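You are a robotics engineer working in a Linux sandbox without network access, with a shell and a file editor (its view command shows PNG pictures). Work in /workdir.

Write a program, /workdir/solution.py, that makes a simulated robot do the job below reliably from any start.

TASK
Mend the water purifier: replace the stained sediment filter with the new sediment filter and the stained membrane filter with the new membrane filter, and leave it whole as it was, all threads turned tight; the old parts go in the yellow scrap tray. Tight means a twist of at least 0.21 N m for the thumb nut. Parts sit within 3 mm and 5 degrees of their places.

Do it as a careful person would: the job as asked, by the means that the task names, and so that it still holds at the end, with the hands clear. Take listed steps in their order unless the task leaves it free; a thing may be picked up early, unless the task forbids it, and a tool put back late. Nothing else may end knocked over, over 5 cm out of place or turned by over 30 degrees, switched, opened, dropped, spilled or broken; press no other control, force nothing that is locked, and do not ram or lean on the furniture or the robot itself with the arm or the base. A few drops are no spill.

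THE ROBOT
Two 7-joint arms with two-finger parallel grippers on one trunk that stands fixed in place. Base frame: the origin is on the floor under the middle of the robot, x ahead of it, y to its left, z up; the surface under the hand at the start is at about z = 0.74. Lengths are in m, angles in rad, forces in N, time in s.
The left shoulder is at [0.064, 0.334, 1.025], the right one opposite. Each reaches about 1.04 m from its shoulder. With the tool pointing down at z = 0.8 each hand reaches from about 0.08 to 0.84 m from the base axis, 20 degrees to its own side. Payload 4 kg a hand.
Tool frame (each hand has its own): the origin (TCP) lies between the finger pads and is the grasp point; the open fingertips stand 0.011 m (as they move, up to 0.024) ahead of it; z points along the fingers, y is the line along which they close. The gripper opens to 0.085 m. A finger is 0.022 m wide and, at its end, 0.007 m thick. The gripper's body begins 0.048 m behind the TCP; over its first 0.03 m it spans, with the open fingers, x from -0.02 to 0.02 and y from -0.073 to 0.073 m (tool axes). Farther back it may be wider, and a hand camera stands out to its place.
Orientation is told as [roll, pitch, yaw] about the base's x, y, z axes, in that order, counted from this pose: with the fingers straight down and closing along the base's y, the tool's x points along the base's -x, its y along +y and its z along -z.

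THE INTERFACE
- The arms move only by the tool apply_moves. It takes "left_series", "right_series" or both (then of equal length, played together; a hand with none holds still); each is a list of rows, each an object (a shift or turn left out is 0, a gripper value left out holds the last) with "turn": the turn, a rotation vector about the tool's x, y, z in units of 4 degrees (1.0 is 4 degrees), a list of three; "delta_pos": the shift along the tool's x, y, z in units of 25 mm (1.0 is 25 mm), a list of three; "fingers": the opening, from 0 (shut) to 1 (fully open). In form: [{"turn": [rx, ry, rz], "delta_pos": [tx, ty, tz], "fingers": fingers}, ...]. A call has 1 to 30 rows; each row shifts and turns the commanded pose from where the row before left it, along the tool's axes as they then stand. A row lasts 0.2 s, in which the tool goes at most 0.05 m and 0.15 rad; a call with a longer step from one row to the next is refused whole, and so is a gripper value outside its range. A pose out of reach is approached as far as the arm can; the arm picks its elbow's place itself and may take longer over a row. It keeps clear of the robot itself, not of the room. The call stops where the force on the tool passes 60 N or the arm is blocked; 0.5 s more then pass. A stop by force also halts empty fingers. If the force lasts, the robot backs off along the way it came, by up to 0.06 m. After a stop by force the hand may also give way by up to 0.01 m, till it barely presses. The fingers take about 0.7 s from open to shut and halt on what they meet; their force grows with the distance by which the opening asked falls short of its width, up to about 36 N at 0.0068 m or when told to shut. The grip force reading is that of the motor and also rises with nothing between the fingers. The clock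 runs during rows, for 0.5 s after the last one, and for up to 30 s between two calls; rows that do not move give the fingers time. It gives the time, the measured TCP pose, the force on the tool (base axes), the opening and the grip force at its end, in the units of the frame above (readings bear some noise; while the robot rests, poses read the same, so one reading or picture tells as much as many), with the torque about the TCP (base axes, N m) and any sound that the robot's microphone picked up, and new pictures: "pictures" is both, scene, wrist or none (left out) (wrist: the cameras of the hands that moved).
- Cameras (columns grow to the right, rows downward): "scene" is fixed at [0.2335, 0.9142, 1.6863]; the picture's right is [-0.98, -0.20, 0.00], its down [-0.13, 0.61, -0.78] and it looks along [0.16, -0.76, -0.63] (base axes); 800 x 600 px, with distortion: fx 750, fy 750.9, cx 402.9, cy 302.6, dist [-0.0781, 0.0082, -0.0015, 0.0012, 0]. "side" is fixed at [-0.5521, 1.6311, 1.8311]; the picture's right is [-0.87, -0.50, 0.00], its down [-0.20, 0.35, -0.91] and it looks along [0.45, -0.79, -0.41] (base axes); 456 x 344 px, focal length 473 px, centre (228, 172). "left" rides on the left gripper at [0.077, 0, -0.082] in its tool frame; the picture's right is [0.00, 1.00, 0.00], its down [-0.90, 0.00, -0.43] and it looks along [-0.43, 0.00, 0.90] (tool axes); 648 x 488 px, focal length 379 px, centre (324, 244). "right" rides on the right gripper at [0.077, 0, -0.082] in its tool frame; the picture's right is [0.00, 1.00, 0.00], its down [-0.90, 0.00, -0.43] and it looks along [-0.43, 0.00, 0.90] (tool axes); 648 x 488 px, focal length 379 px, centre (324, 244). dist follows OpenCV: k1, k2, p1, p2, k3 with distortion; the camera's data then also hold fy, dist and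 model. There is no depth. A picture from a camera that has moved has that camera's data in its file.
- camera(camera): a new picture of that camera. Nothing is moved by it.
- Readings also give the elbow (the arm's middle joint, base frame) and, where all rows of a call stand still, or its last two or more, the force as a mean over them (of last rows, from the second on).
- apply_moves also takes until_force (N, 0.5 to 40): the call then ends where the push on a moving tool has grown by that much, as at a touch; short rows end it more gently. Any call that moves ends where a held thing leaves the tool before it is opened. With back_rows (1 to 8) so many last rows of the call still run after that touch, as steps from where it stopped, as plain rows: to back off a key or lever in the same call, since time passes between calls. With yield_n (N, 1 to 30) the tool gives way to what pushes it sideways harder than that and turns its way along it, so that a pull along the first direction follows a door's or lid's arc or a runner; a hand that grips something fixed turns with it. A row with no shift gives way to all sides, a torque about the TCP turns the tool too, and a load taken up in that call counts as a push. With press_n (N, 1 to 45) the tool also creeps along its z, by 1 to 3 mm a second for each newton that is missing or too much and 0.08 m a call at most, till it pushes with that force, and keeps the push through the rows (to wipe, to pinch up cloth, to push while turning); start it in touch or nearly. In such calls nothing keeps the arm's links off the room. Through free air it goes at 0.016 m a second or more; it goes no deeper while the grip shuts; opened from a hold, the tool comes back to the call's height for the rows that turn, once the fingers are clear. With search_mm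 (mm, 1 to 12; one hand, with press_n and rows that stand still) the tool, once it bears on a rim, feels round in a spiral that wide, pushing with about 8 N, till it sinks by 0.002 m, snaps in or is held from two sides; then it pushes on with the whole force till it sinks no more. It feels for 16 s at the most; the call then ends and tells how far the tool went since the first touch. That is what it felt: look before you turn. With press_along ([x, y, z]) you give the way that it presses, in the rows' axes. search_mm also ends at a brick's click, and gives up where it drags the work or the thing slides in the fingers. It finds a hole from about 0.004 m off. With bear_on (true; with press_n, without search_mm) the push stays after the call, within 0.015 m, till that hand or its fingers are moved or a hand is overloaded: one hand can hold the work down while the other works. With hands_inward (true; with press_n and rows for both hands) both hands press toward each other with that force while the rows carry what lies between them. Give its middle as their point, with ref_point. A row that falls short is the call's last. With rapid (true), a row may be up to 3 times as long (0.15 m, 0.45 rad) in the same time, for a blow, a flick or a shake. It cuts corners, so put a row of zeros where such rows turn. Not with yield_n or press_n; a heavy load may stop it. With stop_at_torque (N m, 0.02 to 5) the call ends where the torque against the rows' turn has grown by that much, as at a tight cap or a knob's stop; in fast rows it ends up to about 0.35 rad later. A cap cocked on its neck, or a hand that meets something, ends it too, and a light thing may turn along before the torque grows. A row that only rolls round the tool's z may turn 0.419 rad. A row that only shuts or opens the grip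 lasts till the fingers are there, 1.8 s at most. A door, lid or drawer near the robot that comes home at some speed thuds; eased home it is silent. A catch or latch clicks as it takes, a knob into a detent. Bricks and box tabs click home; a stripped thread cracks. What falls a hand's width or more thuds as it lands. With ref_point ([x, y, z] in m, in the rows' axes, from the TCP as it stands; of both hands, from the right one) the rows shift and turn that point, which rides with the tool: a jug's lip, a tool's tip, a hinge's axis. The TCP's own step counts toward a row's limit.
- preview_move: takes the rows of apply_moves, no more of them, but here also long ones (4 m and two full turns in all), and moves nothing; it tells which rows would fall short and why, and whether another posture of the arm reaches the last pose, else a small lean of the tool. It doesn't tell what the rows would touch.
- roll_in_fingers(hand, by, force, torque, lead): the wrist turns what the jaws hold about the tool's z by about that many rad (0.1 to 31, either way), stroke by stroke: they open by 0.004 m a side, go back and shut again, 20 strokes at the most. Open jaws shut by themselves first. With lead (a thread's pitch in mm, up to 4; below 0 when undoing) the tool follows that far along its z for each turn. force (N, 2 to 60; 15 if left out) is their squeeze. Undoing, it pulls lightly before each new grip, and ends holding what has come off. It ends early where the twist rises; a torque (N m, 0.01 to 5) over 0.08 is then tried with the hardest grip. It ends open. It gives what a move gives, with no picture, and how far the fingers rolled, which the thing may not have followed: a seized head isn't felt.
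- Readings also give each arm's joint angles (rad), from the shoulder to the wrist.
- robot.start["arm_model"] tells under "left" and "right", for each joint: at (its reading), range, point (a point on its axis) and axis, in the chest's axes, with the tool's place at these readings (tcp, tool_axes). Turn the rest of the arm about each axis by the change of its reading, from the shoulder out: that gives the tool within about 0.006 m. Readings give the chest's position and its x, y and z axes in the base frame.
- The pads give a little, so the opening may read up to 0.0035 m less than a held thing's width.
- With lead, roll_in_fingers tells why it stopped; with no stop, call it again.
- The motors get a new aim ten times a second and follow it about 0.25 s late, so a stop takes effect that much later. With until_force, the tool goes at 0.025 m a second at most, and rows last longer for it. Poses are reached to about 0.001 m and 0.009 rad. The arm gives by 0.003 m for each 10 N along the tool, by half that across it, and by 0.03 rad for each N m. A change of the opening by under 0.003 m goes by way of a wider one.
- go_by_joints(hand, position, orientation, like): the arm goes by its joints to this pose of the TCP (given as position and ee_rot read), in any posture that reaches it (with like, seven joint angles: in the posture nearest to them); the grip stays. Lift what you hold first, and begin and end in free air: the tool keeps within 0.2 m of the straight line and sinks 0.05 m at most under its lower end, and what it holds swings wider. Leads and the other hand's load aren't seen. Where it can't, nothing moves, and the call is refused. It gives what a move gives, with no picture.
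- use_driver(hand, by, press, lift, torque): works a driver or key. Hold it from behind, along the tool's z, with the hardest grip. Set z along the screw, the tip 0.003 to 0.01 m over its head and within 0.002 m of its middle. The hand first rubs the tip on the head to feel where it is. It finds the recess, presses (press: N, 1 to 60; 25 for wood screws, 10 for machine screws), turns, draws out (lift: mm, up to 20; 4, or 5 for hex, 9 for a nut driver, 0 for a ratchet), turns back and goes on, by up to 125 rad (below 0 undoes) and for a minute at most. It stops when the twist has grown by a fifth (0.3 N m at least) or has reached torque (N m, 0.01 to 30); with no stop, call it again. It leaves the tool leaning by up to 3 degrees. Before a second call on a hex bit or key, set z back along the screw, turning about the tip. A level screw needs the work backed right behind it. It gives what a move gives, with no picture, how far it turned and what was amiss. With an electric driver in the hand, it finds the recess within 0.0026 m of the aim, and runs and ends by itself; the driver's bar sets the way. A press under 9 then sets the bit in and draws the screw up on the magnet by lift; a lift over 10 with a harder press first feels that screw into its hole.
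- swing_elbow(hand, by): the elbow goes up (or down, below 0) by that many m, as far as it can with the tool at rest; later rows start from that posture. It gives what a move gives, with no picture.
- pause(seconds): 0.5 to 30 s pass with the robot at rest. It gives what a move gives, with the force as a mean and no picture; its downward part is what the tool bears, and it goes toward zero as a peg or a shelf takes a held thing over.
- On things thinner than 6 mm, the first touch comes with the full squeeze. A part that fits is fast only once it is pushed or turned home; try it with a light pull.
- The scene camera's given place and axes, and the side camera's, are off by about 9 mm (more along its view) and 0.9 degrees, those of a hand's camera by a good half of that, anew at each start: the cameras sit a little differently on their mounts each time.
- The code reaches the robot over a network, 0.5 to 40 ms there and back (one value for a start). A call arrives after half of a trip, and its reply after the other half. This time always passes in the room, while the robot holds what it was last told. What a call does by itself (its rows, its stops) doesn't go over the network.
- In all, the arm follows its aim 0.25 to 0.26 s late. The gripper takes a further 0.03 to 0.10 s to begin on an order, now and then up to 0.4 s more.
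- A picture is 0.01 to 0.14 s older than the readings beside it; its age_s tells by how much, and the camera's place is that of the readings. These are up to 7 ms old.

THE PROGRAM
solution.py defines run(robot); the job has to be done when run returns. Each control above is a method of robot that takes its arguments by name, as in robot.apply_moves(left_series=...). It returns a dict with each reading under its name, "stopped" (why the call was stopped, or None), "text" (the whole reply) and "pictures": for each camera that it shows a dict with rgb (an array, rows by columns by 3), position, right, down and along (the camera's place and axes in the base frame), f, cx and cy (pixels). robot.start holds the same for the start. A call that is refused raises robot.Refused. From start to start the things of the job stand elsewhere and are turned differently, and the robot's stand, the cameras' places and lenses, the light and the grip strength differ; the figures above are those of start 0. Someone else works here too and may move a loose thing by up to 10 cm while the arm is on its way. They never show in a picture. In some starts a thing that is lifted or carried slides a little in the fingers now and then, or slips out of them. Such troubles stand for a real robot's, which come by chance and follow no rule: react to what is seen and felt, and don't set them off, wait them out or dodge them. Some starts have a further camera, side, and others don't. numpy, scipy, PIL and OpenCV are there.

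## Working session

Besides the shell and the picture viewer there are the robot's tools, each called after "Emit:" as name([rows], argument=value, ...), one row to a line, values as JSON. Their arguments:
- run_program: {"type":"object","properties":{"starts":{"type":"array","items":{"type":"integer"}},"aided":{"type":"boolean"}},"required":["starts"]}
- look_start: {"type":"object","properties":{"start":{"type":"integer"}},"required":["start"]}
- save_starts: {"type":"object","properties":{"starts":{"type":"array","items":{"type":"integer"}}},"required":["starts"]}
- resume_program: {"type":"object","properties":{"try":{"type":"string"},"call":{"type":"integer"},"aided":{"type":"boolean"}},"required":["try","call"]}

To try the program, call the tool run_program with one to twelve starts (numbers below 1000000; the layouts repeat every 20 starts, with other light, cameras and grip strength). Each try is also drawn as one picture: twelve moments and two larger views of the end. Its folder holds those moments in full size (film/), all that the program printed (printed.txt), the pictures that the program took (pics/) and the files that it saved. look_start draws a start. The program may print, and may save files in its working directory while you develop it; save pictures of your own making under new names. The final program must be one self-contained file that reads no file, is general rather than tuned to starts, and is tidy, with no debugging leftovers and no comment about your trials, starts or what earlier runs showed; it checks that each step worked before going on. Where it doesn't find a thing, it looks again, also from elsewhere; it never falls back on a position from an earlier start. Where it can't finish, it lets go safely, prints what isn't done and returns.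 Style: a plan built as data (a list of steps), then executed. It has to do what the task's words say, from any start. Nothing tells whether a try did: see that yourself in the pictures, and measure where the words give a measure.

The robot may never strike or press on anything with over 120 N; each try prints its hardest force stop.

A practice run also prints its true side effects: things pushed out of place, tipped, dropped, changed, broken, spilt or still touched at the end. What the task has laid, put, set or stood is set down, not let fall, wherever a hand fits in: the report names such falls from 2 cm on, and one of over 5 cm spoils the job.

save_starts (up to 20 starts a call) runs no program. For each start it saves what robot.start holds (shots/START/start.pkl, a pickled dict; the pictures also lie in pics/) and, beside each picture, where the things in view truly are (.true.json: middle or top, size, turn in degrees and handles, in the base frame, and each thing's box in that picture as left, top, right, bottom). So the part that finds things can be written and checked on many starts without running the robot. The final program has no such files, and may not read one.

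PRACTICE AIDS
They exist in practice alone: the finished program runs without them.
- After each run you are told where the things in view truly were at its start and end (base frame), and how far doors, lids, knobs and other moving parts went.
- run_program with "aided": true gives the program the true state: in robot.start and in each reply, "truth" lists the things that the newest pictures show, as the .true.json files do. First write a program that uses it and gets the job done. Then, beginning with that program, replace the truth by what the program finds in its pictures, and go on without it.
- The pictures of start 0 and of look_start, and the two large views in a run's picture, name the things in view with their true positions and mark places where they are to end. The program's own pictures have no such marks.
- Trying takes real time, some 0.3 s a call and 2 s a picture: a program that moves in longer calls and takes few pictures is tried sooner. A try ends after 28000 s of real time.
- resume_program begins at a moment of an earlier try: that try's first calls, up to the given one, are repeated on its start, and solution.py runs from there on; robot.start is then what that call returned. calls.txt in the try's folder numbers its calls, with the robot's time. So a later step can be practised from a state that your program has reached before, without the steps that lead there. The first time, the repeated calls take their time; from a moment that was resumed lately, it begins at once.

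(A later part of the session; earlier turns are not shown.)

```bash
cd /workdir; for s in 0 3 6; do echo == $s; grep "fit purifier" runs/014_start$s/log.txt | awk '{print $1,$6,$0}' | sed -E 's/^([0-9]+ [0-9.]+) .*err (.*) tilt.*/\1 \2/' | tr -s ' ' | tr '\n' ';' | cut -c1-1500; echo; done; awk '/STEP 5/{f=1} /STEP 6/{f=0} f' runs/014_start0/log.txt | grep -v "fit \|LOOK" | tail -66 | head -52| cut -c1-170
```

```text
== 0
28 0.70 [-0.5 0.3 -0. ] -0.2;32 0.59 [-0.3 0.8 -0. ] -0.2;35 0.54 [-0.3 0.8 -0. ] -0.2;52 0.61 [-0.2 1. -0. ] -0.2;55 0.60 [-0.1 0.7 -0. ] -0.2;74 0.75 [-0.8 0.4 -0. ] -0.2;77 0.73 [-0.7 0.3 -0. ] -0.3;152 0.80 [-0.3 0.4 -0. ] -0.2;155 0.79 [-0.2 0.5 -0. ] -0.2;224 0.81 [-0.9 0.6 -0. ] -0.5;227 0.80 [-0.9 0.8 -0. ] -0.5;240 0.78 [-1.2 0.8 -0. ] -0.5;243 0.77 [-1.2 0.8 -0. ] -0.5;278 0.65 [-1. 0.8 -0. ] -0.4;281 0.78 [-1.2 1. -0. ] -0.4;300 0.75 [-1.2 0.7 -0. ] -0.4;303 0.62 [-0.9 0.8 -0. ] -0.4;329 0.73 [-0.9 0.8 -0. ] -0.4;345 0.60 [-1.3 0.9 -0. ] -0.7;349 0.80 [-1.5 0.2 -0. ] -1.0;356 0.78 [-0.9 0.9 -0. ] -0.9;362 0.85 [-0.9 0.9 -0. ] -0.4;365 0.70 [-0.9 0.9 -0. ] -0.4;

== 3
27 0.71 [0.9 1.1 0. ] 0.4;31 0.73 [ 0.9 0.7 -0. ] 0.4;34 0.76 [ 0.7 0.9 -0. ] 0.4;52 0.59 [ 0.8 0.9 -0. ] 0.4;55 0.55 [ 0.6 0.9 -0. ] 0.4;74 0.59 [ 0.8 0.7 -0. ] 0.5;77 0.63 [ 1.3 0.3 -0. ] 0.5;164 0.73 [ 0.9 1. -0. ] 0.3;167 0.74 [1.2 0.7 0. ] 0.3;246 0.59 [0.8 0.9 0. ] 0.3;249 0.65 [0.8 0.9 0. ] 0.3;267 0.69 [0.5 0.6 0. ] 0.4;270 0.59 [1.1 1.1 0. ] 0.4;301 0.51 [0.7 1. 0. ] 0.4;305 0.47 [1.1 0.9 0. ] 0.4;312 0.69 [1.2 1.5 0. ] 0.4;316 0.65 [1. 1.1 0. ] 0.3;319 0.63 [1. 0.9 0. ] 0.4;349 0.53 [0.8 1.3 0. ] 0.4;353 0.69 [1.1 1.2 0. ] 0.4;360 0.66 [0.8 1.1 0. ] 0.4;389 0.39 [1.1 1.2 0. ] 0.6;451 0.42 [1. 0.7 0. ] 0.8;513 0.42 [1.2 0.9 0. ] 0.7;575 0.47 [1.1 0.9 0. ] 0.7;637 0.46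 [0.2 0.8 0. ] 0.7;

== 6
27 0.77 [0.1 0.2 0. ] 0.2;31 0.56 [-0.2 0.4 -0. ] 0.2;34 0.57 [-0.2 0.5 -0. ] 0.2;52 0.86 [-0.4 0.4 -0. ] 0.2;55 0.88 [-0.1 0. -0. ] 0.2;73 0.79 [-0. -0.2 -0. ] 0.2;76 0.77 [-0.1 -0.5 -0. ] 0.2;154 0.90 [ 0. 0.2 -0. ] 0.2;157 0.88 [ 0.1 0.1 -0. ] 0.2;235 0.86 [-0.1 0.2 -0. ] 0.2;238 0.89 [-0.1 0. -0. ] 0.2;257 0.83 [-0.1 0.6 -0. ] 0.2;260 0.70 [ 0. 0.4 -0. ] 0.3;291 0.72 [-0.4 0.1 -0. ] 0.3;295 0.47 [-0.3 0.3 -0. ] 0.2;302 0.86 [-0.1 0.5 -0. ] 0.2;306 0.80 [ 0.1 0.3 -0. ] 0.2;309 0.86 [ 0. 0.3 -0. ] 0.2;335 0.51 [ 0. 0.3 -0. ] 0.2;375 0.70 [-0.3 -0.1 -0. ] 0.3;379 0.93 [ 0. -0. -0.] 0.2;386 0.80 [-0. 0.4 -0. ] 0.2;413 0.60 [ 0.7 -0.2 -0. ] 0.7;430 0.62 [ 1.2 -0.2 -0. ] 0.3;435 0.76 [ 0.7 0.1 -0. ] 0.3;438 0.70 [ 0.8 0. -0. ] 0.4;446 0.78 [-0.4 0. -0. ] 0.4;454 0.84 [-0. -0.3 -0. ] 0.3;469 0.73 [-0.2 -0.1 -0. ] 0.4;473 0.68 [-0.4 -0. -0. ] 0.4;523 0.87 [ 0.5 -0.4 -0. ] 0.3;527 0.80 [ 0.1 -0.6 -0. ] 0.2;566 0.80 [ 0.5 -0.5 -0. ] 0.2;569 0.75 [ 0.5 -0.6 -0. ] 0.3;599 0.62 [ 0.7 0.4 -0. ] 0.2;602 0.48 [-0.3 0. -0. ] 0.6;683 0.52 [-0.5 -0.2 -0. ] 0.3;686 0.48 [-0.9 0.1 -0. ] 0.3;704 0.71 [ 0.5 -0.6 -0. ] 0.4;707 0.69 [ 0.7 -0.4 -0. ] 0.5;718 0.73 [-0.6 0.1 -0. ] 0.3;721 0.55 [-0.6 -0. -0. ] 0.3;751 0.76 [-0.4 -0.4 -0. ] 0.3;755 0.76 [-0.1 -1. -0. ] 0.4;762 0.88 [-0.3 -0.5 -0. ] 0.6;777 0.77 [-0.2 0.1 -0. ] 0.5;781 0.45 [-0.1 -0.5 -0. ] 0.5;788 0.54 [-0.1 0.2 -0. ] 0.1;

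 185  348.9    r grip [ 350.2 -180.6  937.1] rot [-0.004, 0.005, 2.471] F [1.5, 0.2, 3.0] M [-0.01, -0.04, -0.04] w 0.0298 elb [  8  -7 135]
 186  352.2    r rows9 [ 350.2 -180.6  937.7] rot [0.005, -0.003, -0.207] F [2.7, 0.3, -1.6] M [0.17, -0.15, 0.01] w 0.0298 elb [ 17 -37 143]
 187  353.5    r rows6 until_force=3.5 [ 350.2 -180.6  937.7] rot [0.005, -0.001, -0.205] F [-0.2, 0.4, 0.6] M [0.04, 0.0, 0.02] w 0.0298 elb [ 17 -37 143] FORCE
 188  354.2    r rows1 [ 350.2 -180.6  937.7] rot [0.007, -0.003, -0.209] F [2.0, -1.5, -0.4] M [0.04, -0.01, 0.04] w 0.0298 elb [ 17 -37 143]
 189  355.2    r grip [ 349.8 -180.   937.6] rot [0.0, 0.0, -0.21] F [-0.4, -0.5, -0.4] M [-0.02, 0.0, -0.01] w 0.0452 elb [ 18 -37 143]
 190  358.6    r rows9 [ 349.5 -179.7  937.6] rot [-0.002, 0.001, 2.471] F [0.5, -0.2, -0.2] M [0.01, 0.01, 0.03] w 0.0452 elb [  8  -7 136]
 191  359.5    r grip [ 350.  -180.2  937.8] rot [-0.004, 0.001, 2.471] F [1.5, 1.1, 0.1] M [0.02, 0.02, 0.06] w 0.0291 elb [  8  -7 136]
 192  362.8    r rows9 [ 350.6 -180.7  938.4] rot [0.002, -0.004, -0.206] F [0.8, -2.8, -0.3] M [0.06, -0.15, -0.03] w 0.0289 elb [ 17 -37 143]
 193  364.0    r rows6 until_force=3.5 [ 350.6 -180.7  938.5] rot [0.002, -0.004, -0.2] F [-0.2, -0.6, 0.2] M [0.05, -0.03, 0.05] w 0.0289 elb [ 17 -37 143] FORCE
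 194  364.8    r rows1 [ 350.6 -180.7  938.5] rot [0.003, -0.005, -0.204] F [2.0, -2.7, -0.7] M [0.09, -0.05, 0.02] w 0.0289 elb [ 17 -37 143]
 195  365.7    r grip [ 349.8 -180.   938.6] rot [0.001, -0.002, -0.21] F [-0.4, 0.2, -0.2] M [0.02, -0.01, -0.01] w 0.0435 elb [ 17 -38 143]
 196  368.9    r rows9 [ 349.6 -179.3  938.2] rot [0.0, 0.005, 2.475] F [-0.1, 0.2, -0.1] M [-0.02, -0.01, -0.03] w 0.0435 elb [  7  -7 135]
 197  370.1    r grip [ 349.9 -180.2  938.1] rot [0.0, 0.004, 2.475] F [-0.3, -0.7, -0.3] M [-0.07, 0.0, -0.02] w 0.029 elb [  8  -7 136]
 198  373.3    r rows9 [ 350.7 -180.6  938.8] rot [0.007, -0.004, -0.203] F [2.2, -2.4, 1.1] M [0.06, -0.08, -0.03] w 0.029 elb [ 17 -37 143]
 199  374.4    r rows6 until_force=3.5 [ 350.8 -180.6  938.9] rot [0.005, 0.002, -0.204] F [-0.5, -1.2, 1.0] M [0.0, -0.09, 0.06] w 0.029 elb [ 17 -37 143] FORCE
 200  375.3    r grip [ 349.7 -179.6  938.9] rot [-0.004, -0.003, -0.204] F [-0.3, -0.2, -0.9] M [0.01, 0.0, -0.01] w 0.044 elb [ 17 -37 143]
 201  378.6    r rows9 [ 349.7 -179.5  939.7] rot [0.0, 0.004, 2.471] F [0.6, 0.4, 0.1] M [0.02, 0.02, 0.04] w 0.044 elb [  7  -7 136]
 202  379.7    r grip [ 349.5 -179.8  939.8] rot [0.002, 0.002, 2.473] F [-1.8, 1.7, -0.6] M [-0.02, 0.04, -0.02] w 0.0295 elb [  8  -7 136]
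 203  383.1    r rows9 [ 351.4 -180.9  940.5] rot [0.005, -0.005, -0.204] F [2.1, -3.3, 0.4] M [0.13, -0.15, -0.03] w 0.0295 elb [ 17 -37 143]
 204  384.5    r rows6 until_force=3.5 [ 351.3 -180.9  940.5] rot [0.007, -0.007, -0.199] F [2.6, -0.5, -0.4] M [-0.06, -0.03, 0.02] w 0.0295 elb [ 17 -37 143] FORCE
 205  385.2    r rows1 [ 351.4 -180.9  940.5] rot [0.005, -0.005, -0.206] F [3.0, -3.1, 0.9] M [0.04, -0.09, 0.03] w 0.0295 elb [ 17 -37 143]
 206  386.4    r grip [ 349.2 -180.2  939.7] rot [0.003, 0.004, -0.206] F [0.0, 0.0, -0.4] M [0.0, 0.0, 0.01] w 0.0449 elb [ 17 -37 143]
 207  389.8    r rows9 [ 350.4 -180.5  940. ] rot [-0.002, 0.0, 2.468] F [-0.2, 0.2, -0.1] M [0.06, 0.08, 0.03] w 0.0449 elb [  8  -7 136]
 208  390.9    r grip [ 350.3 -180.6  940. ] rot [-0.002, -0.002, 2.477] F [-0.7, 0.4, -0.1] M [0.0, 0.01, -0.05] w 0.0281 elb [  8  -7 135]
 209  394.1    r rows9 [ 350.5 -180.8  940.6] rot [0.006, -0.001, -0.204] F [2.1, 1.6, -0.2] M [-0.04, -0.19, -0.03] w 0.0281 elb [ 17 -37 143]
 210  395.4    r rows6 until_force=3.5 [ 350.4 -180.7  940.6] rot [0.002, -0.002, -0.203] F [0.9, -0.7, 1.0] M [0.0, -0.01, 0.01] w 0.0281 elb [ 17 -37 143] FORCE
 211  396.1    r rows1 [ 350.4 -180.7  940.6] rot [0.002, -0.003, -0.206] F [3.2, -1.3, 0.5] M [-0.01, -0.01, 0.01] w 0.0281 elb [ 17 -37 143]
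 212  397.0    r grip [ 349.5 -180.2  940.4] rot [0.002, -0.003, -0.206] F [0.3, 0.0, -1.1] M [-0.01, -0.02, -0.01] w 0.0438 elb [ 17 -37 143]
 213  400.3    r rows9 [ 349.6 -180.1  940.8] rot [0.0, 0.005, 2.47] F [-0.1, -0.2, 0.0] M [0.01, 0.0, 0.01] w 0.0438 elb [  7  -7 135]
 214  401.2    r grip [ 349.5 -179.9  940.9] rot [0.0, 0.004, 2.473] F [-0.8, 0.7, 0.3] M [0.02, 0.02, -0.01] w 0.0302 elb [  7  -7 136]
 215  404.5    r rows9 [ 350.9 -180.4  942.2] rot [0.0, -0.003, -0.204] F [2.5, -1.7, 0.4] M [-0.09, -0.03, 0.01] w 0.0302 elb [ 17 -37 143]
 216  406.2    r rows6 until_force=3.5 [ 350.5 -180.5  946.3] rot [0.0, -0.002, -0.208] F [3.0, 0.5, -0.9] M [-0.01, -0.07, -0.02] w 0.0302 elb [ 17 -37 143]
 217  407.0    r rows1 [ 350.5 -180.5  941.4] rot [-0.002, -0.002, -0.208] F [4.8, -2.4, -0.1] M [0.04, -0.01, -0.04] w 0.0302 elb [ 17 -37 143]
 218  408.0    r rows7 until_force=12 [ 350.1 -180.3  941.4] rot [-0.001, 0.002, -0.21] F [1.7, -1.2, -1.4] M [0.03, 0.0, 0.02] w 0.0302 elb [ 17 -37 143] FORCE
 219  408.9    r grip [ 349.4 -180.   941.3] rot [-0.001, 0.002, -0.208] F [0.1, 0.9, 0.3] M [-0.01, 0.01, 0.02] w 0.0435 elb [ 17 -37 143]
 219  408.9 PRINT unscrew: the second nut is stuck
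 220  409.9    r rows2 [ 348.7 -180.3  988. ] rot [0.0, 0.0, -0.21] F [0.1, 0.3, -0.3] M [-0.04, -0.01, -0.03] w 0.0435 elb [ 13 -36 144]
 221  416.5    r joints [ 349.5 -180.2  988.2] rot [0.0, 0.002, -1.311] F [0.4, -0.2, 0.6] M [0.03, -0.01, 0.0] w 0.0435 elb [  7 -22 143]
 222  417.2    r grip [ 349.6 -180.3  988.1] rot [0.0, 0.002, -1.311] F [-0.1, -0.2, 0.2] M [0.0, 0.05, 0.01] w 0.0435 elb [  7 -22 143]
 225  419.3    r rows1 [ 348.6 -179.6  981.8] rot [0.0, 0.002, -1.311] F [0.1, 0.2, -0.8] M [0.03, -0.02, 0.02] w 0.0435 elb [  7 -22 143]
 228  421.5    r rows1 [ 348.5 -179.6  980.6] rot [0.0, 0.002, -1.311] F [-0.7, 0.3, -0.5] M [-0.04, -0.01, 0.0] w 0.0435 elb [  7 -22 143]
 229  423.8    r rows9 until_force=5 [ 348.4 -179.5  941. ] rot [0.0, 0.0, -1.311] F [-0.7, -0.5, 0.2] M [0.01, 0.01, 0.02] w 0.0435 elb [  8 -19 142]
 230  424.9    r grip [ 349.3 -179.3  941.3] rot [0.002, 0.002, -1.311] F [2.8, 0.5, 0.3] M [0.0, -0.02, 0.0] w 0.0298 elb [  8 -19 142]
 231  426.4    r rows3 [ 348.4 -179.7  941.5] rot [-0.002, -0.004, -0.203] F [-0.1, 0.6, 0.4] M [-0.01, -0.04, 0.01] w 0.0298 elb [ 12 -28 144]
 232  428.1    r rows6 until_force=3.5 [ 349.2 -179.7  946.4] rot [-0.002, -0.004, -0.203] F [-0.5, 0.3, -0.5] M [0.0, 0.03, 0.0] w 0.0298 elb [ 11 -28 144]
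 233  428.8    r rows1 [ 348.7 -179.7  941.5] rot [0.0, -0.004, -0.203] F [0.3, -0.6, 0.6] M [0.01, -0.02, 0.0] w 0.0298 elb [ 12 -28 144]
 234  429.9    r rows7 until_force=12 [ 348.7 -179.7  941.5] rot [-0.002, -0.004, -0.203] F [-0.1, 0.4, -0.3] M [0.01, 0.03, 0.01] w 0.0298 elb [ 12 -28 144] FORCE
 235  430.8    r grip [ 348.8 -179.7  941.6] rot [-0.002, -0.004, -0.203] F [0.6, 0.9, -0.5] M [0.0, 0.03, 0.01] w 0.0437 elb [ 12 -28 144]
 235  430.8 PRINT unscrew: the second nut is stuck
 236  431.7    r rows2 [ 348.2 -178.8  988.3] rot [0.0, -0.004, -0.203] F [-0.6, -0.2, 0.8] M [-0.01, 0.03, 0.07] w 0.0437 elb [ 10 -30 144]
 237  435.0    r joints [ 348.1 -179.   987.9] rot [0.003, 0.002, -1.309] F [-0.3, -0.4, 0.3] M [0.01, 0.01, 0.03] w 0.0437 elb [  7 -23 143]
 238  435.7    r grip [ 348.3 -179.2  987.9] rot [0.003, 0.0, -1.309] F [0.2, -1.3, -0.4] M [0.01, 0.02, 0.0] w 0.0437 elb [  7 -23 143]
```

```bash
cd /workdir; awk '/STEP 13/{f=1} /STEP 19/{f=0} f' runs/014_start6/log.txt | grep -v "fit \|LOOK" | sed -E 's/rot \[[^,]*, [^,]*, /yaw [/; s/elb.*\]//' | tr -s ' ' | cut -c1-130 > /tmp/a.txt; grep -n "STEP\|PRINT" /tmp/a.txt; sed -n '12,30p' /tmp/a.txt; echo ...; awk '/STEP 15/{f=1} f' /tmp/a.txt | head -56
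```

```text
1: 454 811.5 STEP 13 screw_on second nut cpu 56
48: 508 913.0 STEP 14 screw_on first nut cpu 59
95: 562 1013.2 STEP 15 tighten first nut 0.1 cpu 60
123: 593 1074.8 STEP 16 tighten second nut 0.3 cpu 61
204: 677 1172.3 PRINT tighten: the second nut does not get tight
224: 700 1201.5 STEP 17 tighten first nut 0.3 cpu 64
235: 714 1216.6 STEP 18 tighten second nut 0.3 cpu 65
 471 837.3 r rows1 [ 654.5 -312.1 980.3] yaw [-1.874] F [-0.5, -0.2, 0.2] M [0.0, -0.03, 0.0] w 0.0278 
 474 839.7 r rows1 [ 654.6 -311.1 979.3] yaw [-1.874] F [-0.6, 0.3, 0.3] M [-0.04, 0.0, 0.04] w 0.0278 
 475 844.5 r rows26 until_force=4 [ 655.2 -310.9 941.3] yaw [-1.873] F [-1.5, -0.6, 0.5] M [0.02, -0.02, 0.04] w 0.0278 FORCE
 476 847.3 r rows7 stop_at_torque=0.12 [ 655.2 -311.8 940.8] yaw [2.013] F [-0.2, -0.1, 2.6] M [0.05, 0.03, -0.01] w 0.0278 
 477 848.2 r grip [ 655.2 -311.9 939.8] yaw [2.011] F [-1.5, 0.1, 0.2] M [-0.01, 0.0, -0.01] w 0.0436 
 478 851.5 r rows9 [ 654.5 -311. 940.1] yaw [-0.668] F [1.2, 0.0, 0.4] M [0.0, -0.01, -0.01] w 0.0436 
 479 852.6 r grip [ 654.6 -311.3 940.5] yaw [-0.668] F [0.9, -0.2, -0.8] M [0.01, 0.02, -0.03] w 0.03 
 480 855.8 r rows9 stop_at_torque=0.12 [ 655.1 -311.8 939.7] yaw [2.011] F [1.1, -3.3, 0.1] M [0.02, 0.14, 0.0] w 0.03 
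 481 856.7 r grip [ 654.7 -311.3 938.9] yaw [2.011] F [0.5, 0.0, 0.8] M [0.01, -0.02, -0.03] w 0.0435 
 482 860.2 r rows10 [ 655.2 -311.4 939.2] yaw [-0.669] F [-0.1, -0.1, 0.4] M [0.01, -0.01, -0.02] w 0.0435 
 483 861.3 r grip [ 655.2 -311.5 939.2] yaw [-0.669] F [-0.4, 0.4, -0.1] M [-0.04, 0.01, -0.05] w 0.0289 
 484 864.8 r rows10 stop_at_torque=0.12 [ 655.2 -312.1 938.8] yaw [2.004] F [-2.0, -2.6, 0.5] M [-0.07, 0.05, 0.04] w 0.0279 
 485 865.7 r grip [ 655.3 -310.9 937.5] yaw [2.012] F [0.6, 1.4, -0.5] M [0.01, -0.02, -0.02] w 0.0441 
 486 869.2 r rows10 [ 655.5 -311.2 938.6] yaw [-0.67] F [0.1, -0.4, -0.2] M [0.02, 0.03, -0.01] w 0.0441 
 487 870.3 r grip [ 655.3 -311.6 938.2] yaw [-0.672] F [-2.0, -2.3, -0.2] M [-0.09, 0.07, -0.04] w 0.0295 
 488 873.8 r rows10 stop_at_torque=0.12 [ 654.7 -311.1 937.7] yaw [2.011] F [-4.3, -0.7, 0.0] M [0.09, -0.02, 0.04] w 0.0295 
 489 875.1 r grip [ 654.8 -311. 937.9] yaw [2.009] F [-0.6, 0.3, -0.6] M [-0.02, 0.01, -0.01] w 0.0442 
 490 878.6 r rows10 [ 655.8 -312.2 936.9] yaw [-0.665] F [0.1, 0.1, 0.2] M [0.02, -0.01, -0.01] w 0.0442 
 491 879.7 r grip [ 655.7 -311.9 937. ] yaw [-0.669] F [-0.1, 0.1, -0.7] M [0.02, -0.03, -0.03] w 0.0291 
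...
 562 1013.2 STEP 15 tighten first nut 0.1 cpu 60
 563 1017.1 r joints [485. -41. 987.7] yaw [-1.314] F [-0.6, 0.0, 0.3] M [0.04, 0.02, 0.02] w 0.044 
 564 1017.8 r grip [485. -41. 987.7] yaw [-1.313] F [0.9, 0.8, -0.3] M [-0.02, -0.03, 0.04] w 0.044 
 567 1020.0 r rows2 [485.6 -41.3 973.3] yaw [-1.314] F [0.4, 0.5, -0.2] M [-0.02, -0.02, 0.02] w 0.044 
 570 1022.1 r rows1 [485.6 -41.1 973.7] yaw [-1.313] F [-0.3, -0.2, 0.3] M [0.0, -0.03, -0.02] w 0.044 
 571 1024.4 r rows9 until_force=5 [484.7 -41.7 934.3] yaw [-1.314] F [0.3, 0.0, -0.2] M [0.01, 0.03, -0.01] w 0.044 
 572 1025.5 r grip [484.9 -41.6 934.5] yaw [-1.306] F [-0.9, -0.5, 0.5] M [0.02, -0.03, 0.01] w 0.0288 
 573 1029.2 r rows16 stop_at_torque=0.1 [484. -40.4 934. ] yaw [2.581] F [-4.6, -0.1, 0.9] M [0.05, -0.07, 0.01] w 0.0281 
 574 1030.6 r grip [484. -40.4 934. ] yaw [2.576] F [-0.5, -0.7, -1.0] M [0.03, 0.0, 0.0] w 0.0441 
 575 1033.7 r rows9 [485.9 -41.8 933.8] yaw [-0.099] F [-0.3, -0.1, -0.5] M [0.01, -0.01, 0.03] w 0.0441 
 576 1034.6 r grip [485.3 -40.5 934. ] yaw [-0.098] F [-1.5, 2.0, -0.3] M [-0.12, 0.0, -0.02] w 0.0302 
 577 1039.9 r rows24 stop_at_torque=0.1 [483.8 -40.4 933.1] yaw [2.585] F [-2.9, 1.5, 0.3] M [-0.03, -0.01, -0.01] w 0.0302 
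 578 1040.8 r grip [485.1 -41.4 934.1] yaw [2.581] F [0.1, 0.6, 1.4] M [-0.02, 0.0, 0.03] w 0.0436 
 579 1044.7 r rows9 [485.6 -41. 933.6] yaw [-0.096] F [0.7, 0.4, -0.1] M [-0.02, 0.01, 0.0] w 0.0436 
 580 1045.8 r grip [485.8 -40.8 933.5] yaw [-0.096] F [0.2, 0.9, -0.5] M [-0.11, -0.11, -0.01] w 0.0289 
 581 1051.1 r rows24 stop_at_torque=0.1 [483.4 -40. 932.8] yaw [2.587] F [-2.5, 2.1, 0.3] M [-0.08, 0.01, 0.03] w 0.0277 
 582 1052.1 r grip [485.2 -41.1 933.4] yaw [2.585] F [0.3, -0.3, -0.1] M [0.04, -0.02, -0.02] w 0.0439 
 583 1055.9 r rows9 [485.2 -41.2 933.9] yaw [-0.096] F [-0.3, 0.2, -0.4] M [0.02, 0.02, 0.02] w 0.0439 
 584 1057.0 r grip [485.5 -40.9 935.1] yaw [-0.096] F [1.2, 1.2, -0.1] M [-0.01, 0.0, 0.0] w 0.0296 
 585 1063.1 r rows24 stop_at_torque=0.1 [484. -40.2 934.3] yaw [2.585] F [-2.5, 2.0, 1.8] M [0.03, 0.17, 0.05] w 0.0296 
 586 1064.0 r grip [485.5 -41.7 934.2] yaw [2.583] F [-0.1, -0.7, -0.2] M [0.0, 0.02, 0.01] w 0.0449 
 587 1067.8 r rows9 [485. -41.3 934.5] yaw [-0.089] F [-0.4, 0.1, -0.3] M [0.02, 0.02, -0.02] w 0.0449 
 588 1069.0 r grip [484.6 -40.7 934.6] yaw [-0.096] F [0.6, 2.2, 0.8] M [-0.04, -0.01, 0.01] w 0.0294 
 589 1071.3 r rows24 stop_at_torque=0.1 [485. -41.2 934.5] yaw [-0.714] F [-0.1, -0.4, 1.0] M [0.02, 0.08, -0.21] w 0.0275 TORQUE
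 590 1072.0 r rows1 [485. -41.2 934.5] yaw [-0.751] F [-0.6, 1.4, -0.5] M [-0.17, 0.0, 0.03] w 0.0275 
 591 1072.8 r rows1 [485. -41.2 934.5] yaw [-0.782] F [-0.5, -1.6, 1.0] M [0.09, 0.03, 0.14] w 0.0275 
 592 1073.7 r grip [485.1 -40.8 934.5] yaw [-0.792] F [0.3, 0.1, 0.1] M [0.0, 0.02, 0.03] w 0.0442 
 593 1074.8 r rows3 [486. -41. 987.6] yaw [-0.792] F [-0.3, 0.1, -0.3] M [0.01, 0.01, 0.04] w 0.0442 
 593 1074.8 STEP 16 tighten second nut 0.3 cpu 61
 594 1081.8 r joints [ 528.7 -108.5 987.3] yaw [-0.665] F [0.7, 0.5, -0.7] M [-0.02, 0.05, 0.01] w 0.0442 
 595 1083.0 r joints [ 571.4 -176.3 987.6] yaw [-0.766] F [0.6, -0.5, -0.1] M [-0.01, 0.01, 0.01] w 0.0442 
 596 1084.8 r joints [ 656.5 -312.2 988. ] yaw [-0.787] F [-0.7, 0.2, 0.9] M [-0.02, 0.0, 0.03] w 0.0442 
 597 1085.5 r grip [ 656.5 -311.8 988. ] yaw [-0.787] F [0.7, -0.1, 0.3] M [0.02, 0.02, 0.03] w 0.0442 
 600 1088.3 r rows2 [ 655.4 -310.3 973.5] yaw [-0.786] F [-0.6, -0.1, 0.2] M [-0.04, 0.03, 0.01] w 0.0442 
 603 1090.7 r rows1 [ 655.4 -310.4 973.7] yaw [-0.787] F [-0.2, -0.6, 0.1] M [-0.01, 0.01, 0.01] w 0.0442 
 604 1093.2 r rows9 until_force=5 [ 656.1 -310.2 933.8] yaw [-0.786] F [0.5, 0.4, 0.3] M [0.01, -0.03, 0.0] w 0.0442 
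 605 1094.6 r grip [ 655.1 -311.3 934.2] yaw [-0.787] F [-2.4, -0.6, 0.8] M [-0.03, 0.04, -0.01] w 0.0296 
 606 1100.3 r rows24 stop_at_torque=0.1 [ 655.2 -311.6 933.5] yaw [2.009] F [-2.4, -4.1, 0.3] M [0.06, -0.01, 0.01] w 0.0296 
 607 1102.0 r grip [ 655.2 -311.5 933.7] yaw [2.007] F [0.4, -0.1, 0.0] M [0.0, -0.01, 0.04] w 0.0445 
 608 1105.2 r rows9 [ 656. -310.7 934.8] yaw [-0.667] F [-0.1, 0.7, -0.5] M [-0.02, 0.02, 0.0] w 0.0445 
 609 1106.3 r grip [ 654.9 -311.6 934.2] yaw [-0.673] F [-2.7, -2.1, 0.8] M [0.0, 0.01, 0.02] w 0.0289 
 610 1111.6 r rows24 stop_at_torque=0.1 [ 654.9 -311.7 933.5] yaw [2.011] F [0.0, -2.8, 0.3] M [0.02, -0.04, 0.05] w 0.0282 
 611 1112.5 r grip [ 655.3 -310.5 934.9] yaw [2.011] F [-0.1, -0.7, -0.2] M [-0.05, 0.0, 0.01] w 0.0444 
 612 1116.4 r rows9 [ 656.4 -310.4 934.9] yaw [-0.665] F [0.3, 0.8, 0.6] M [-0.07, 0.03, -0.03] w 0.0444 
 613 1117.5 r grip [ 655.5 -311.8 934.3] yaw [-0.667] F [-2.7, -2.1, 0.1] M [-0.02, 0.04, 0.04] w 0.0299 
 614 1123.9 r rows24 stop_at_torque=0.1 [ 654.6 -311.3 934.1] yaw [2.808] F [-0.1, -0.5, -0.7] M [-0.02, 0.04, -0.01] w 0.0299 TOR
 615 1124.8 r grip [ 654.6 -311.2 934. ] yaw [2.813] F [0.1, -0.2, 0.1] M [-0.01, -0.03, 0.0] w 0.0436 
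 616 1128.0 r rows8 [ 654.7 -310.9 934.2] yaw [-0.662] F [0.4, -0.3, 0.1] M [0.01, 0.03, 0.01] w 0.0436 
 617 1129.1 r grip [ 654.4 -310.9 934.1] yaw [-0.665] F [1.0, 0.2, -0.4] M [-0.22, 0.11, -0.02] w 0.028 
 618 1130.6 r rows1 [ 654.4 -310.9 934.1] yaw [-0.703] F [-0.3, 1.9, -0.4] M [0.12, -0.09, 0.01] w 0.028 
 619 1131.3 r rows1 [ 654.5 -310.9 934.1] yaw [-0.747] F [0.1, 1.6, -3.8] M [-0.04, 0.0, 0.08] w 0.028 
 620 1132.0 r rows1 [ 654.5 -310.8 934.1] yaw [-0.787] F [-0.1, 0.8, -2.6] M [-0.12, -0.05, 0.08] w 0.028 
 621 1132.7 r rows1 [ 654.5 -310.8 934.1] yaw [-0.82] F [-0.4, -0.1, -0.5] M [0.05, -0.03, 0.02] w 0.028 
 622 1133.4 r rows1 [ 654.6 -310.8 934.1] yaw [-0.866] F [0.5, 1.5, -0.8] M [-0.09, -0.03, 0.08] w 0.028 
 623 1134.1 r rows1 [ 654.6 -310.8 934.1] yaw [-0.904] F [0.1, 2.0, -0.8] M [0.03, -0.02, 0.04] w 0.028 
 624 1134.8 r rows1 [ 654.4 -310.7 933.8] yaw [-0.942] F [1.3, 2.8, -0.5] M [0.02, -0.05, 0.05] w 0.028 
```

```bash
cd /workdir; ls; wc -l src/*; cat src/a_head.py src/b_models.py
```

```text
dev
pics
runs
shots
solution.py
src
start0
   77 src/a_head.py
  146 src/b_models.py
  160 src/c_vision.py
  119 src/d_find.py
  200 src/e_arm.py
  511 src/f_job.py
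 1213 total
"""Mend the water purifier: replace its sediment filter and its membrane filter.

The hand cameras find each thing by fitting a model of plain solids to the edges in
their pictures. The job itself is the list PLAN near the end of this file.
"""
from dataclasses import dataclass

import cv2
import numpy as np
from scipy import ndimage
from scipy.optimize import least_squares
from scipy.spatial.transform import Rotation

TABLE = 0.74                               # height of the work surface
DOWN = np.diag([-1.0, 1.0, -1.0])          # tool axes at roll = pitch = yaw = 0


class Trouble(Exception):
    """Something that keeps a step from being done."""


# ---------------------------------------------------------------- frames

def frame(position=(0, 0, 0), turn=(0, 0, 0)):
    """A 4 x 4 frame from a position and a rotation vector."""
    out = np.eye(4)
    out[:3, :3] = Rotation.from_rotvec(turn).as_matrix()
    out[:3, 3] = position
    return out


def level(x, y, z, yaw=0.0):
    return frame((x, y, z), (0, 0, yaw))


def tool_down(x, y, z, yaw=0.0):
    """The pose of a tool that points straight down."""
    out = level(x, y, z, yaw)
    out[:3, :3] = out[:3, :3] @ DOWN
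    return out


def shifted(pose, by):
    return frame(by) @ pose


def at_height(pose, z):
    return shifted(pose, (0, 0, z - pose[2, 3]))


def transform(pose, points):
    return points @ pose[:3, :3].T + pose[:3, 3]


def heading(pose):
    """The yaw of a thing or a tool, read from its y axis."""
    return np.arctan2(-pose[0, 1], pose[1, 1])


def wrap(angle, period=2 * np.pi):
    return (angle + period / 2) % period - period / 2


def apart(a, b):
    """The level distance between two frames."""
    return np.hypot(*(a[:2, 3] - b[:2, 3]))


def ring(radius, count=8, x=0.0):
    angles = np.arange(count) * 2 * np.pi / count
    return np.c_[x + radius * np.cos(angles), radius * np.sin(angles)]


def lattice(xs, ys):
    return np.array([(x, y) for x in xs for y in ys], float)


# ---------------------------------------------------------------- models

PAINT = {'table': (0.62, 0.62, 0.62), 'white': (0.95, 0.95, 0.95), 'steel': (0.7, 0.7, 0.7),
         'slate': (0.27, 0.28, 0.3), 'black': (0.15, 0.15, 0.16), 'brown': (0.5, 0.32, 0.18),
         'orange': (0.85, 0.45, 0.15), 'green': (0.2, 0.58, 0.33), 'blue': (0.15, 0.42, 0.75),
         'purple': (0.45, 0.25, 0.58), 'yellow': (0.8, 0.71, 0.4), 'hand': (np.nan,) * 3}
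HUES = {'orange': (24, 12), 'yellow': (48, 10), 'green': (145, 25), 'blue': (213, 16), 'purple': (275, 22)}


@dataclass
class Solid:
    """An upright cylinder (size: radius) or box (size: half lengths), with holes (x, radius)."""
    paint: str
    bottom: float
    top: float
    size: object
    at: tuple = (0.0, 0.0)
    holes: tuple = ()

    def hit(self, eye, rays):
        """How far each ray from the eye goes till it meets the solid."""
        start = eye - (*self.at, 0)

        def slab(axis, low, high):
            return np.sort((np.array([[low], [high]]) - start[axis]) / rays[:, axis], axis=0)

        def tube(x, radius):
            offset = start[:2] - (x, 0)
            a, b = (rays[:, :2] ** 2).sum(1), rays[:, :2] @ offset
            root = np.sqrt(b * b - a * (offset @ offset - radius ** 2))
            return np.array([-b - root, -b + root]) / a

        with np.errstate(all='ignore'):
            spans = [slab(2, self.bottom, self.top)]
            if np.isscalar(self.size):
                spans.append(tube(0, self.size))
            else:
                spans += [slab(axis, -half, half) for axis, half in enumerate(self.size)]
            near, far = np.max([s[0] for s in spans], 0), np.min([s[1] for s in spans], 0)
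            for hole in self.holes:
                enter, leave = tube(*hole)
                near = np.where((enter < near) & (near < leave), leave, near)
            return np.where((near < far) & (near > 0), near, np.inf)

    def outline(self, eye, step):
        """Points, with their directions, on the lines that may show as edges from the eye."""
        rims, posts = [], []
        circles = list(self.holes)
        if np.isscalar(self.size):
            circles.append((0, self.size))
            away = eye[:2] - self.at
            if np.hypot(*away) > self.size:
                angles = np.arctan2(away[1], away[0]) + np.array([-1, 1]) * np.arccos(self.size / np.hypot(*away))
                posts = self.size * np.c_[np.cos(angles), np.sin(angles)]
        else:
            corners = np.array([(-1, -1), (1, -1), (1, 1), (-1, 1)]) * self.size
            for a, b in zip(corners, np.roll(corners, 1, 0)):
                length = np.hypot(*(b - a))
                along = np.arange(0.005, length - 0.0049, step)[:, None]
                rims.append((a + along * (b - a) / length, np.tile((b - a) / length, (len(along), 1))))
        for x, radius in circles:
            unit = ring(1, int(max(8, 2 * np.pi * radius / step)))
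            rims.append((radius * unit + (x, 0), unit[:, ::-1] * (-1, 1)))
        lines = [np.c_[xy, np.full(len(xy), z), way, np.zeros(len(xy))]
                 for xy, way in rims for z in (self.bottom, self.top)]
        lines += [[(*xy, z, 0, 0, 1)] for xy in posts for z in np.arange(self.bottom + step, self.top, 2 * step)]
        lines = np.concatenate(lines)
        return lines[:, :3] + (*self.at, 0), lines[:, 3:]


@dataclass
class Kind:
    """A kind of thing, in a frame at the middle of its foot."""
    solids: list
    marks: list                 # (look, height, points) for the coarse search; '-' negates a look
    period: float               # the turn after which it looks the same; 0 if it is round
    grip: float = 0.0           # height of the grasp point
    width: float = 0.0          # the opening that reads while it is held
    opening: float = 0.0        # the opening with which the hand comes and goes


def filter_kind(colour, body):
    solids = [Solid(body, 0, 0.1243, 0.0252), Solid(colour if body == 'white' else body, 0.04, 0.1128, 0.0256),
              Solid(colour, 0.12, 0.137, 0.0118), Solid(body, 0.13, 0.151, 0.005)]
    marks = [(colour, 0.137, ring(0.0085))]
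    if body == 'white':
        marks += [(colour, 0.08, ring(0.008)), ('white', 0.124, ring(0.02))]
    else:
        marks += [('orange', 0.124, ring(0.02))]
    return Kind(solids, marks, 0, grip=0.115, width=0.049, opening=0.08)


SLOTS = {'orange': -0.114, 'green': -0.038, 'blue': 0.038, 'purple': 0.114}
STUD = 0.16
BASE = Kind([Solid('white', 0, 0.031, (0.1793, 0.0544))]
            + [Solid(colour, 0.03, 0.048, 0.031, (x, 0), ((0, 0.026),)) for colour, x in SLOTS.items()]
            + [Solid('steel', 0.03, 0.178, 0.004, (x, 0)) for x in (-STUD, STUD)]
            + [Solid('blue', 0.03, 0.042, 0.0076, (x, 0.038)) for x in (-STUD, STUD)],
            [(colour, 0.045, ring(0.028, x=x)) for colour, x in SLOTS.items()], 2 * np.pi)
PLATE = Kind([Solid('slate', 0, 0.01, (0.1752, 0.024),
                    holes=tuple((x, 0.0122) for x in SLOTS.values()) + ((-STUD, 0.0048), (STUD, 0.0048))),
              Solid('slate', 0.01, 0.034, (0.017, 0.006))],
             [('dark', 0.01, lattice(np.linspace(-0.165, 0.165, 12), (-0.017, 0.017))),
              ('-dark', 0.01, lattice(np.linspace(-0.15, 0.15, 6), (-0.034, 0.034))),
              ('-dark', 0.01, lattice((-0.187, 0.187), (-0.012, 0.012)))],
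             np.pi, grip=0.038, width=0.012, opening=0.036)
NUT = Kind([Solid('black', 0, 0.006, 0.009), Solid('black', 0.006, 0.0175, 0.0147)],
           [('dark', 0.0175, ring(0.009)), ('-dark', 0.0175, ring(0.024, 12))],
           0, grip=0.028, width=0.028, opening=0.044)
PIPE = Kind([Solid('white', 0.02, 0.0265, (0.038, 0.007)), Solid('white', 0.0155, 0.0285, (0.038, 0.004))]
            + [Solid(paint, bottom, top, radius, (x, 0)) for x in (-0.038, 0.038)
               for paint, bottom, top, radius in (('blue', 0, 0.0022, 0.0098), ('white', 0.001, 0.029, 0.0095))],
            [('pale', 0.029, lattice(np.linspace(-0.04, 0.04, 9), (0,))),
             ('-pale', 0.029, lattice(np.linspace(-0.024, 0.024, 4), (-0.013, 0.013))),
             ('-pale', 0.029, lattice((-0.055, 0.055), (0,)))],
            np.pi, grip=0.03, width=0.0136, opening=0.04)
TRAY = Kind([Solid('yellow', 0, 0.045, (0.074, 0.099))],
            [('yellow', 0.045, lattice((-0.065, 0, 0.065), (-0.09, -0.03, 0.03, 0.09))),
             ('-yellow', 0.045, lattice((-0.09, 0.09), (-0.08, 0, 0.08))),
             ('-yellow', 0.045, lattice((-0.055, 0, 0.055), (-0.115, 0.115)))], np.pi)


class Thing:
    """A thing and where it is: on the table (holder None), in another thing, or in a hand."""

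    def __init__(self, name, kind, holder=None, local=None):
        self.name, self.kind, self.holder, self.local = name, kind, holder, local
        self.lost = local is None

    @property
    def pose(self):
        return self.local if self.holder is None else self.holder.pose @ self.local

    def put(self, pose, holder=None):
        self.holder = holder
        self.local = pose if holder is None else np.linalg.inv(holder.pose) @ pose


def finger_solids(opening):
    """The fingers in the tool frame, a little too large."""
    inner = opening / 2
    return [solid for side in (-1, 1) for solid in (
        Solid('hand', -0.03, 0.026, (0.012, 0.009), (0, side * (inner + 0.008))),
        Solid('hand', -0.06, -0.008, (0.021, 0.04), (0, side * (inner + 0.04))))]
```

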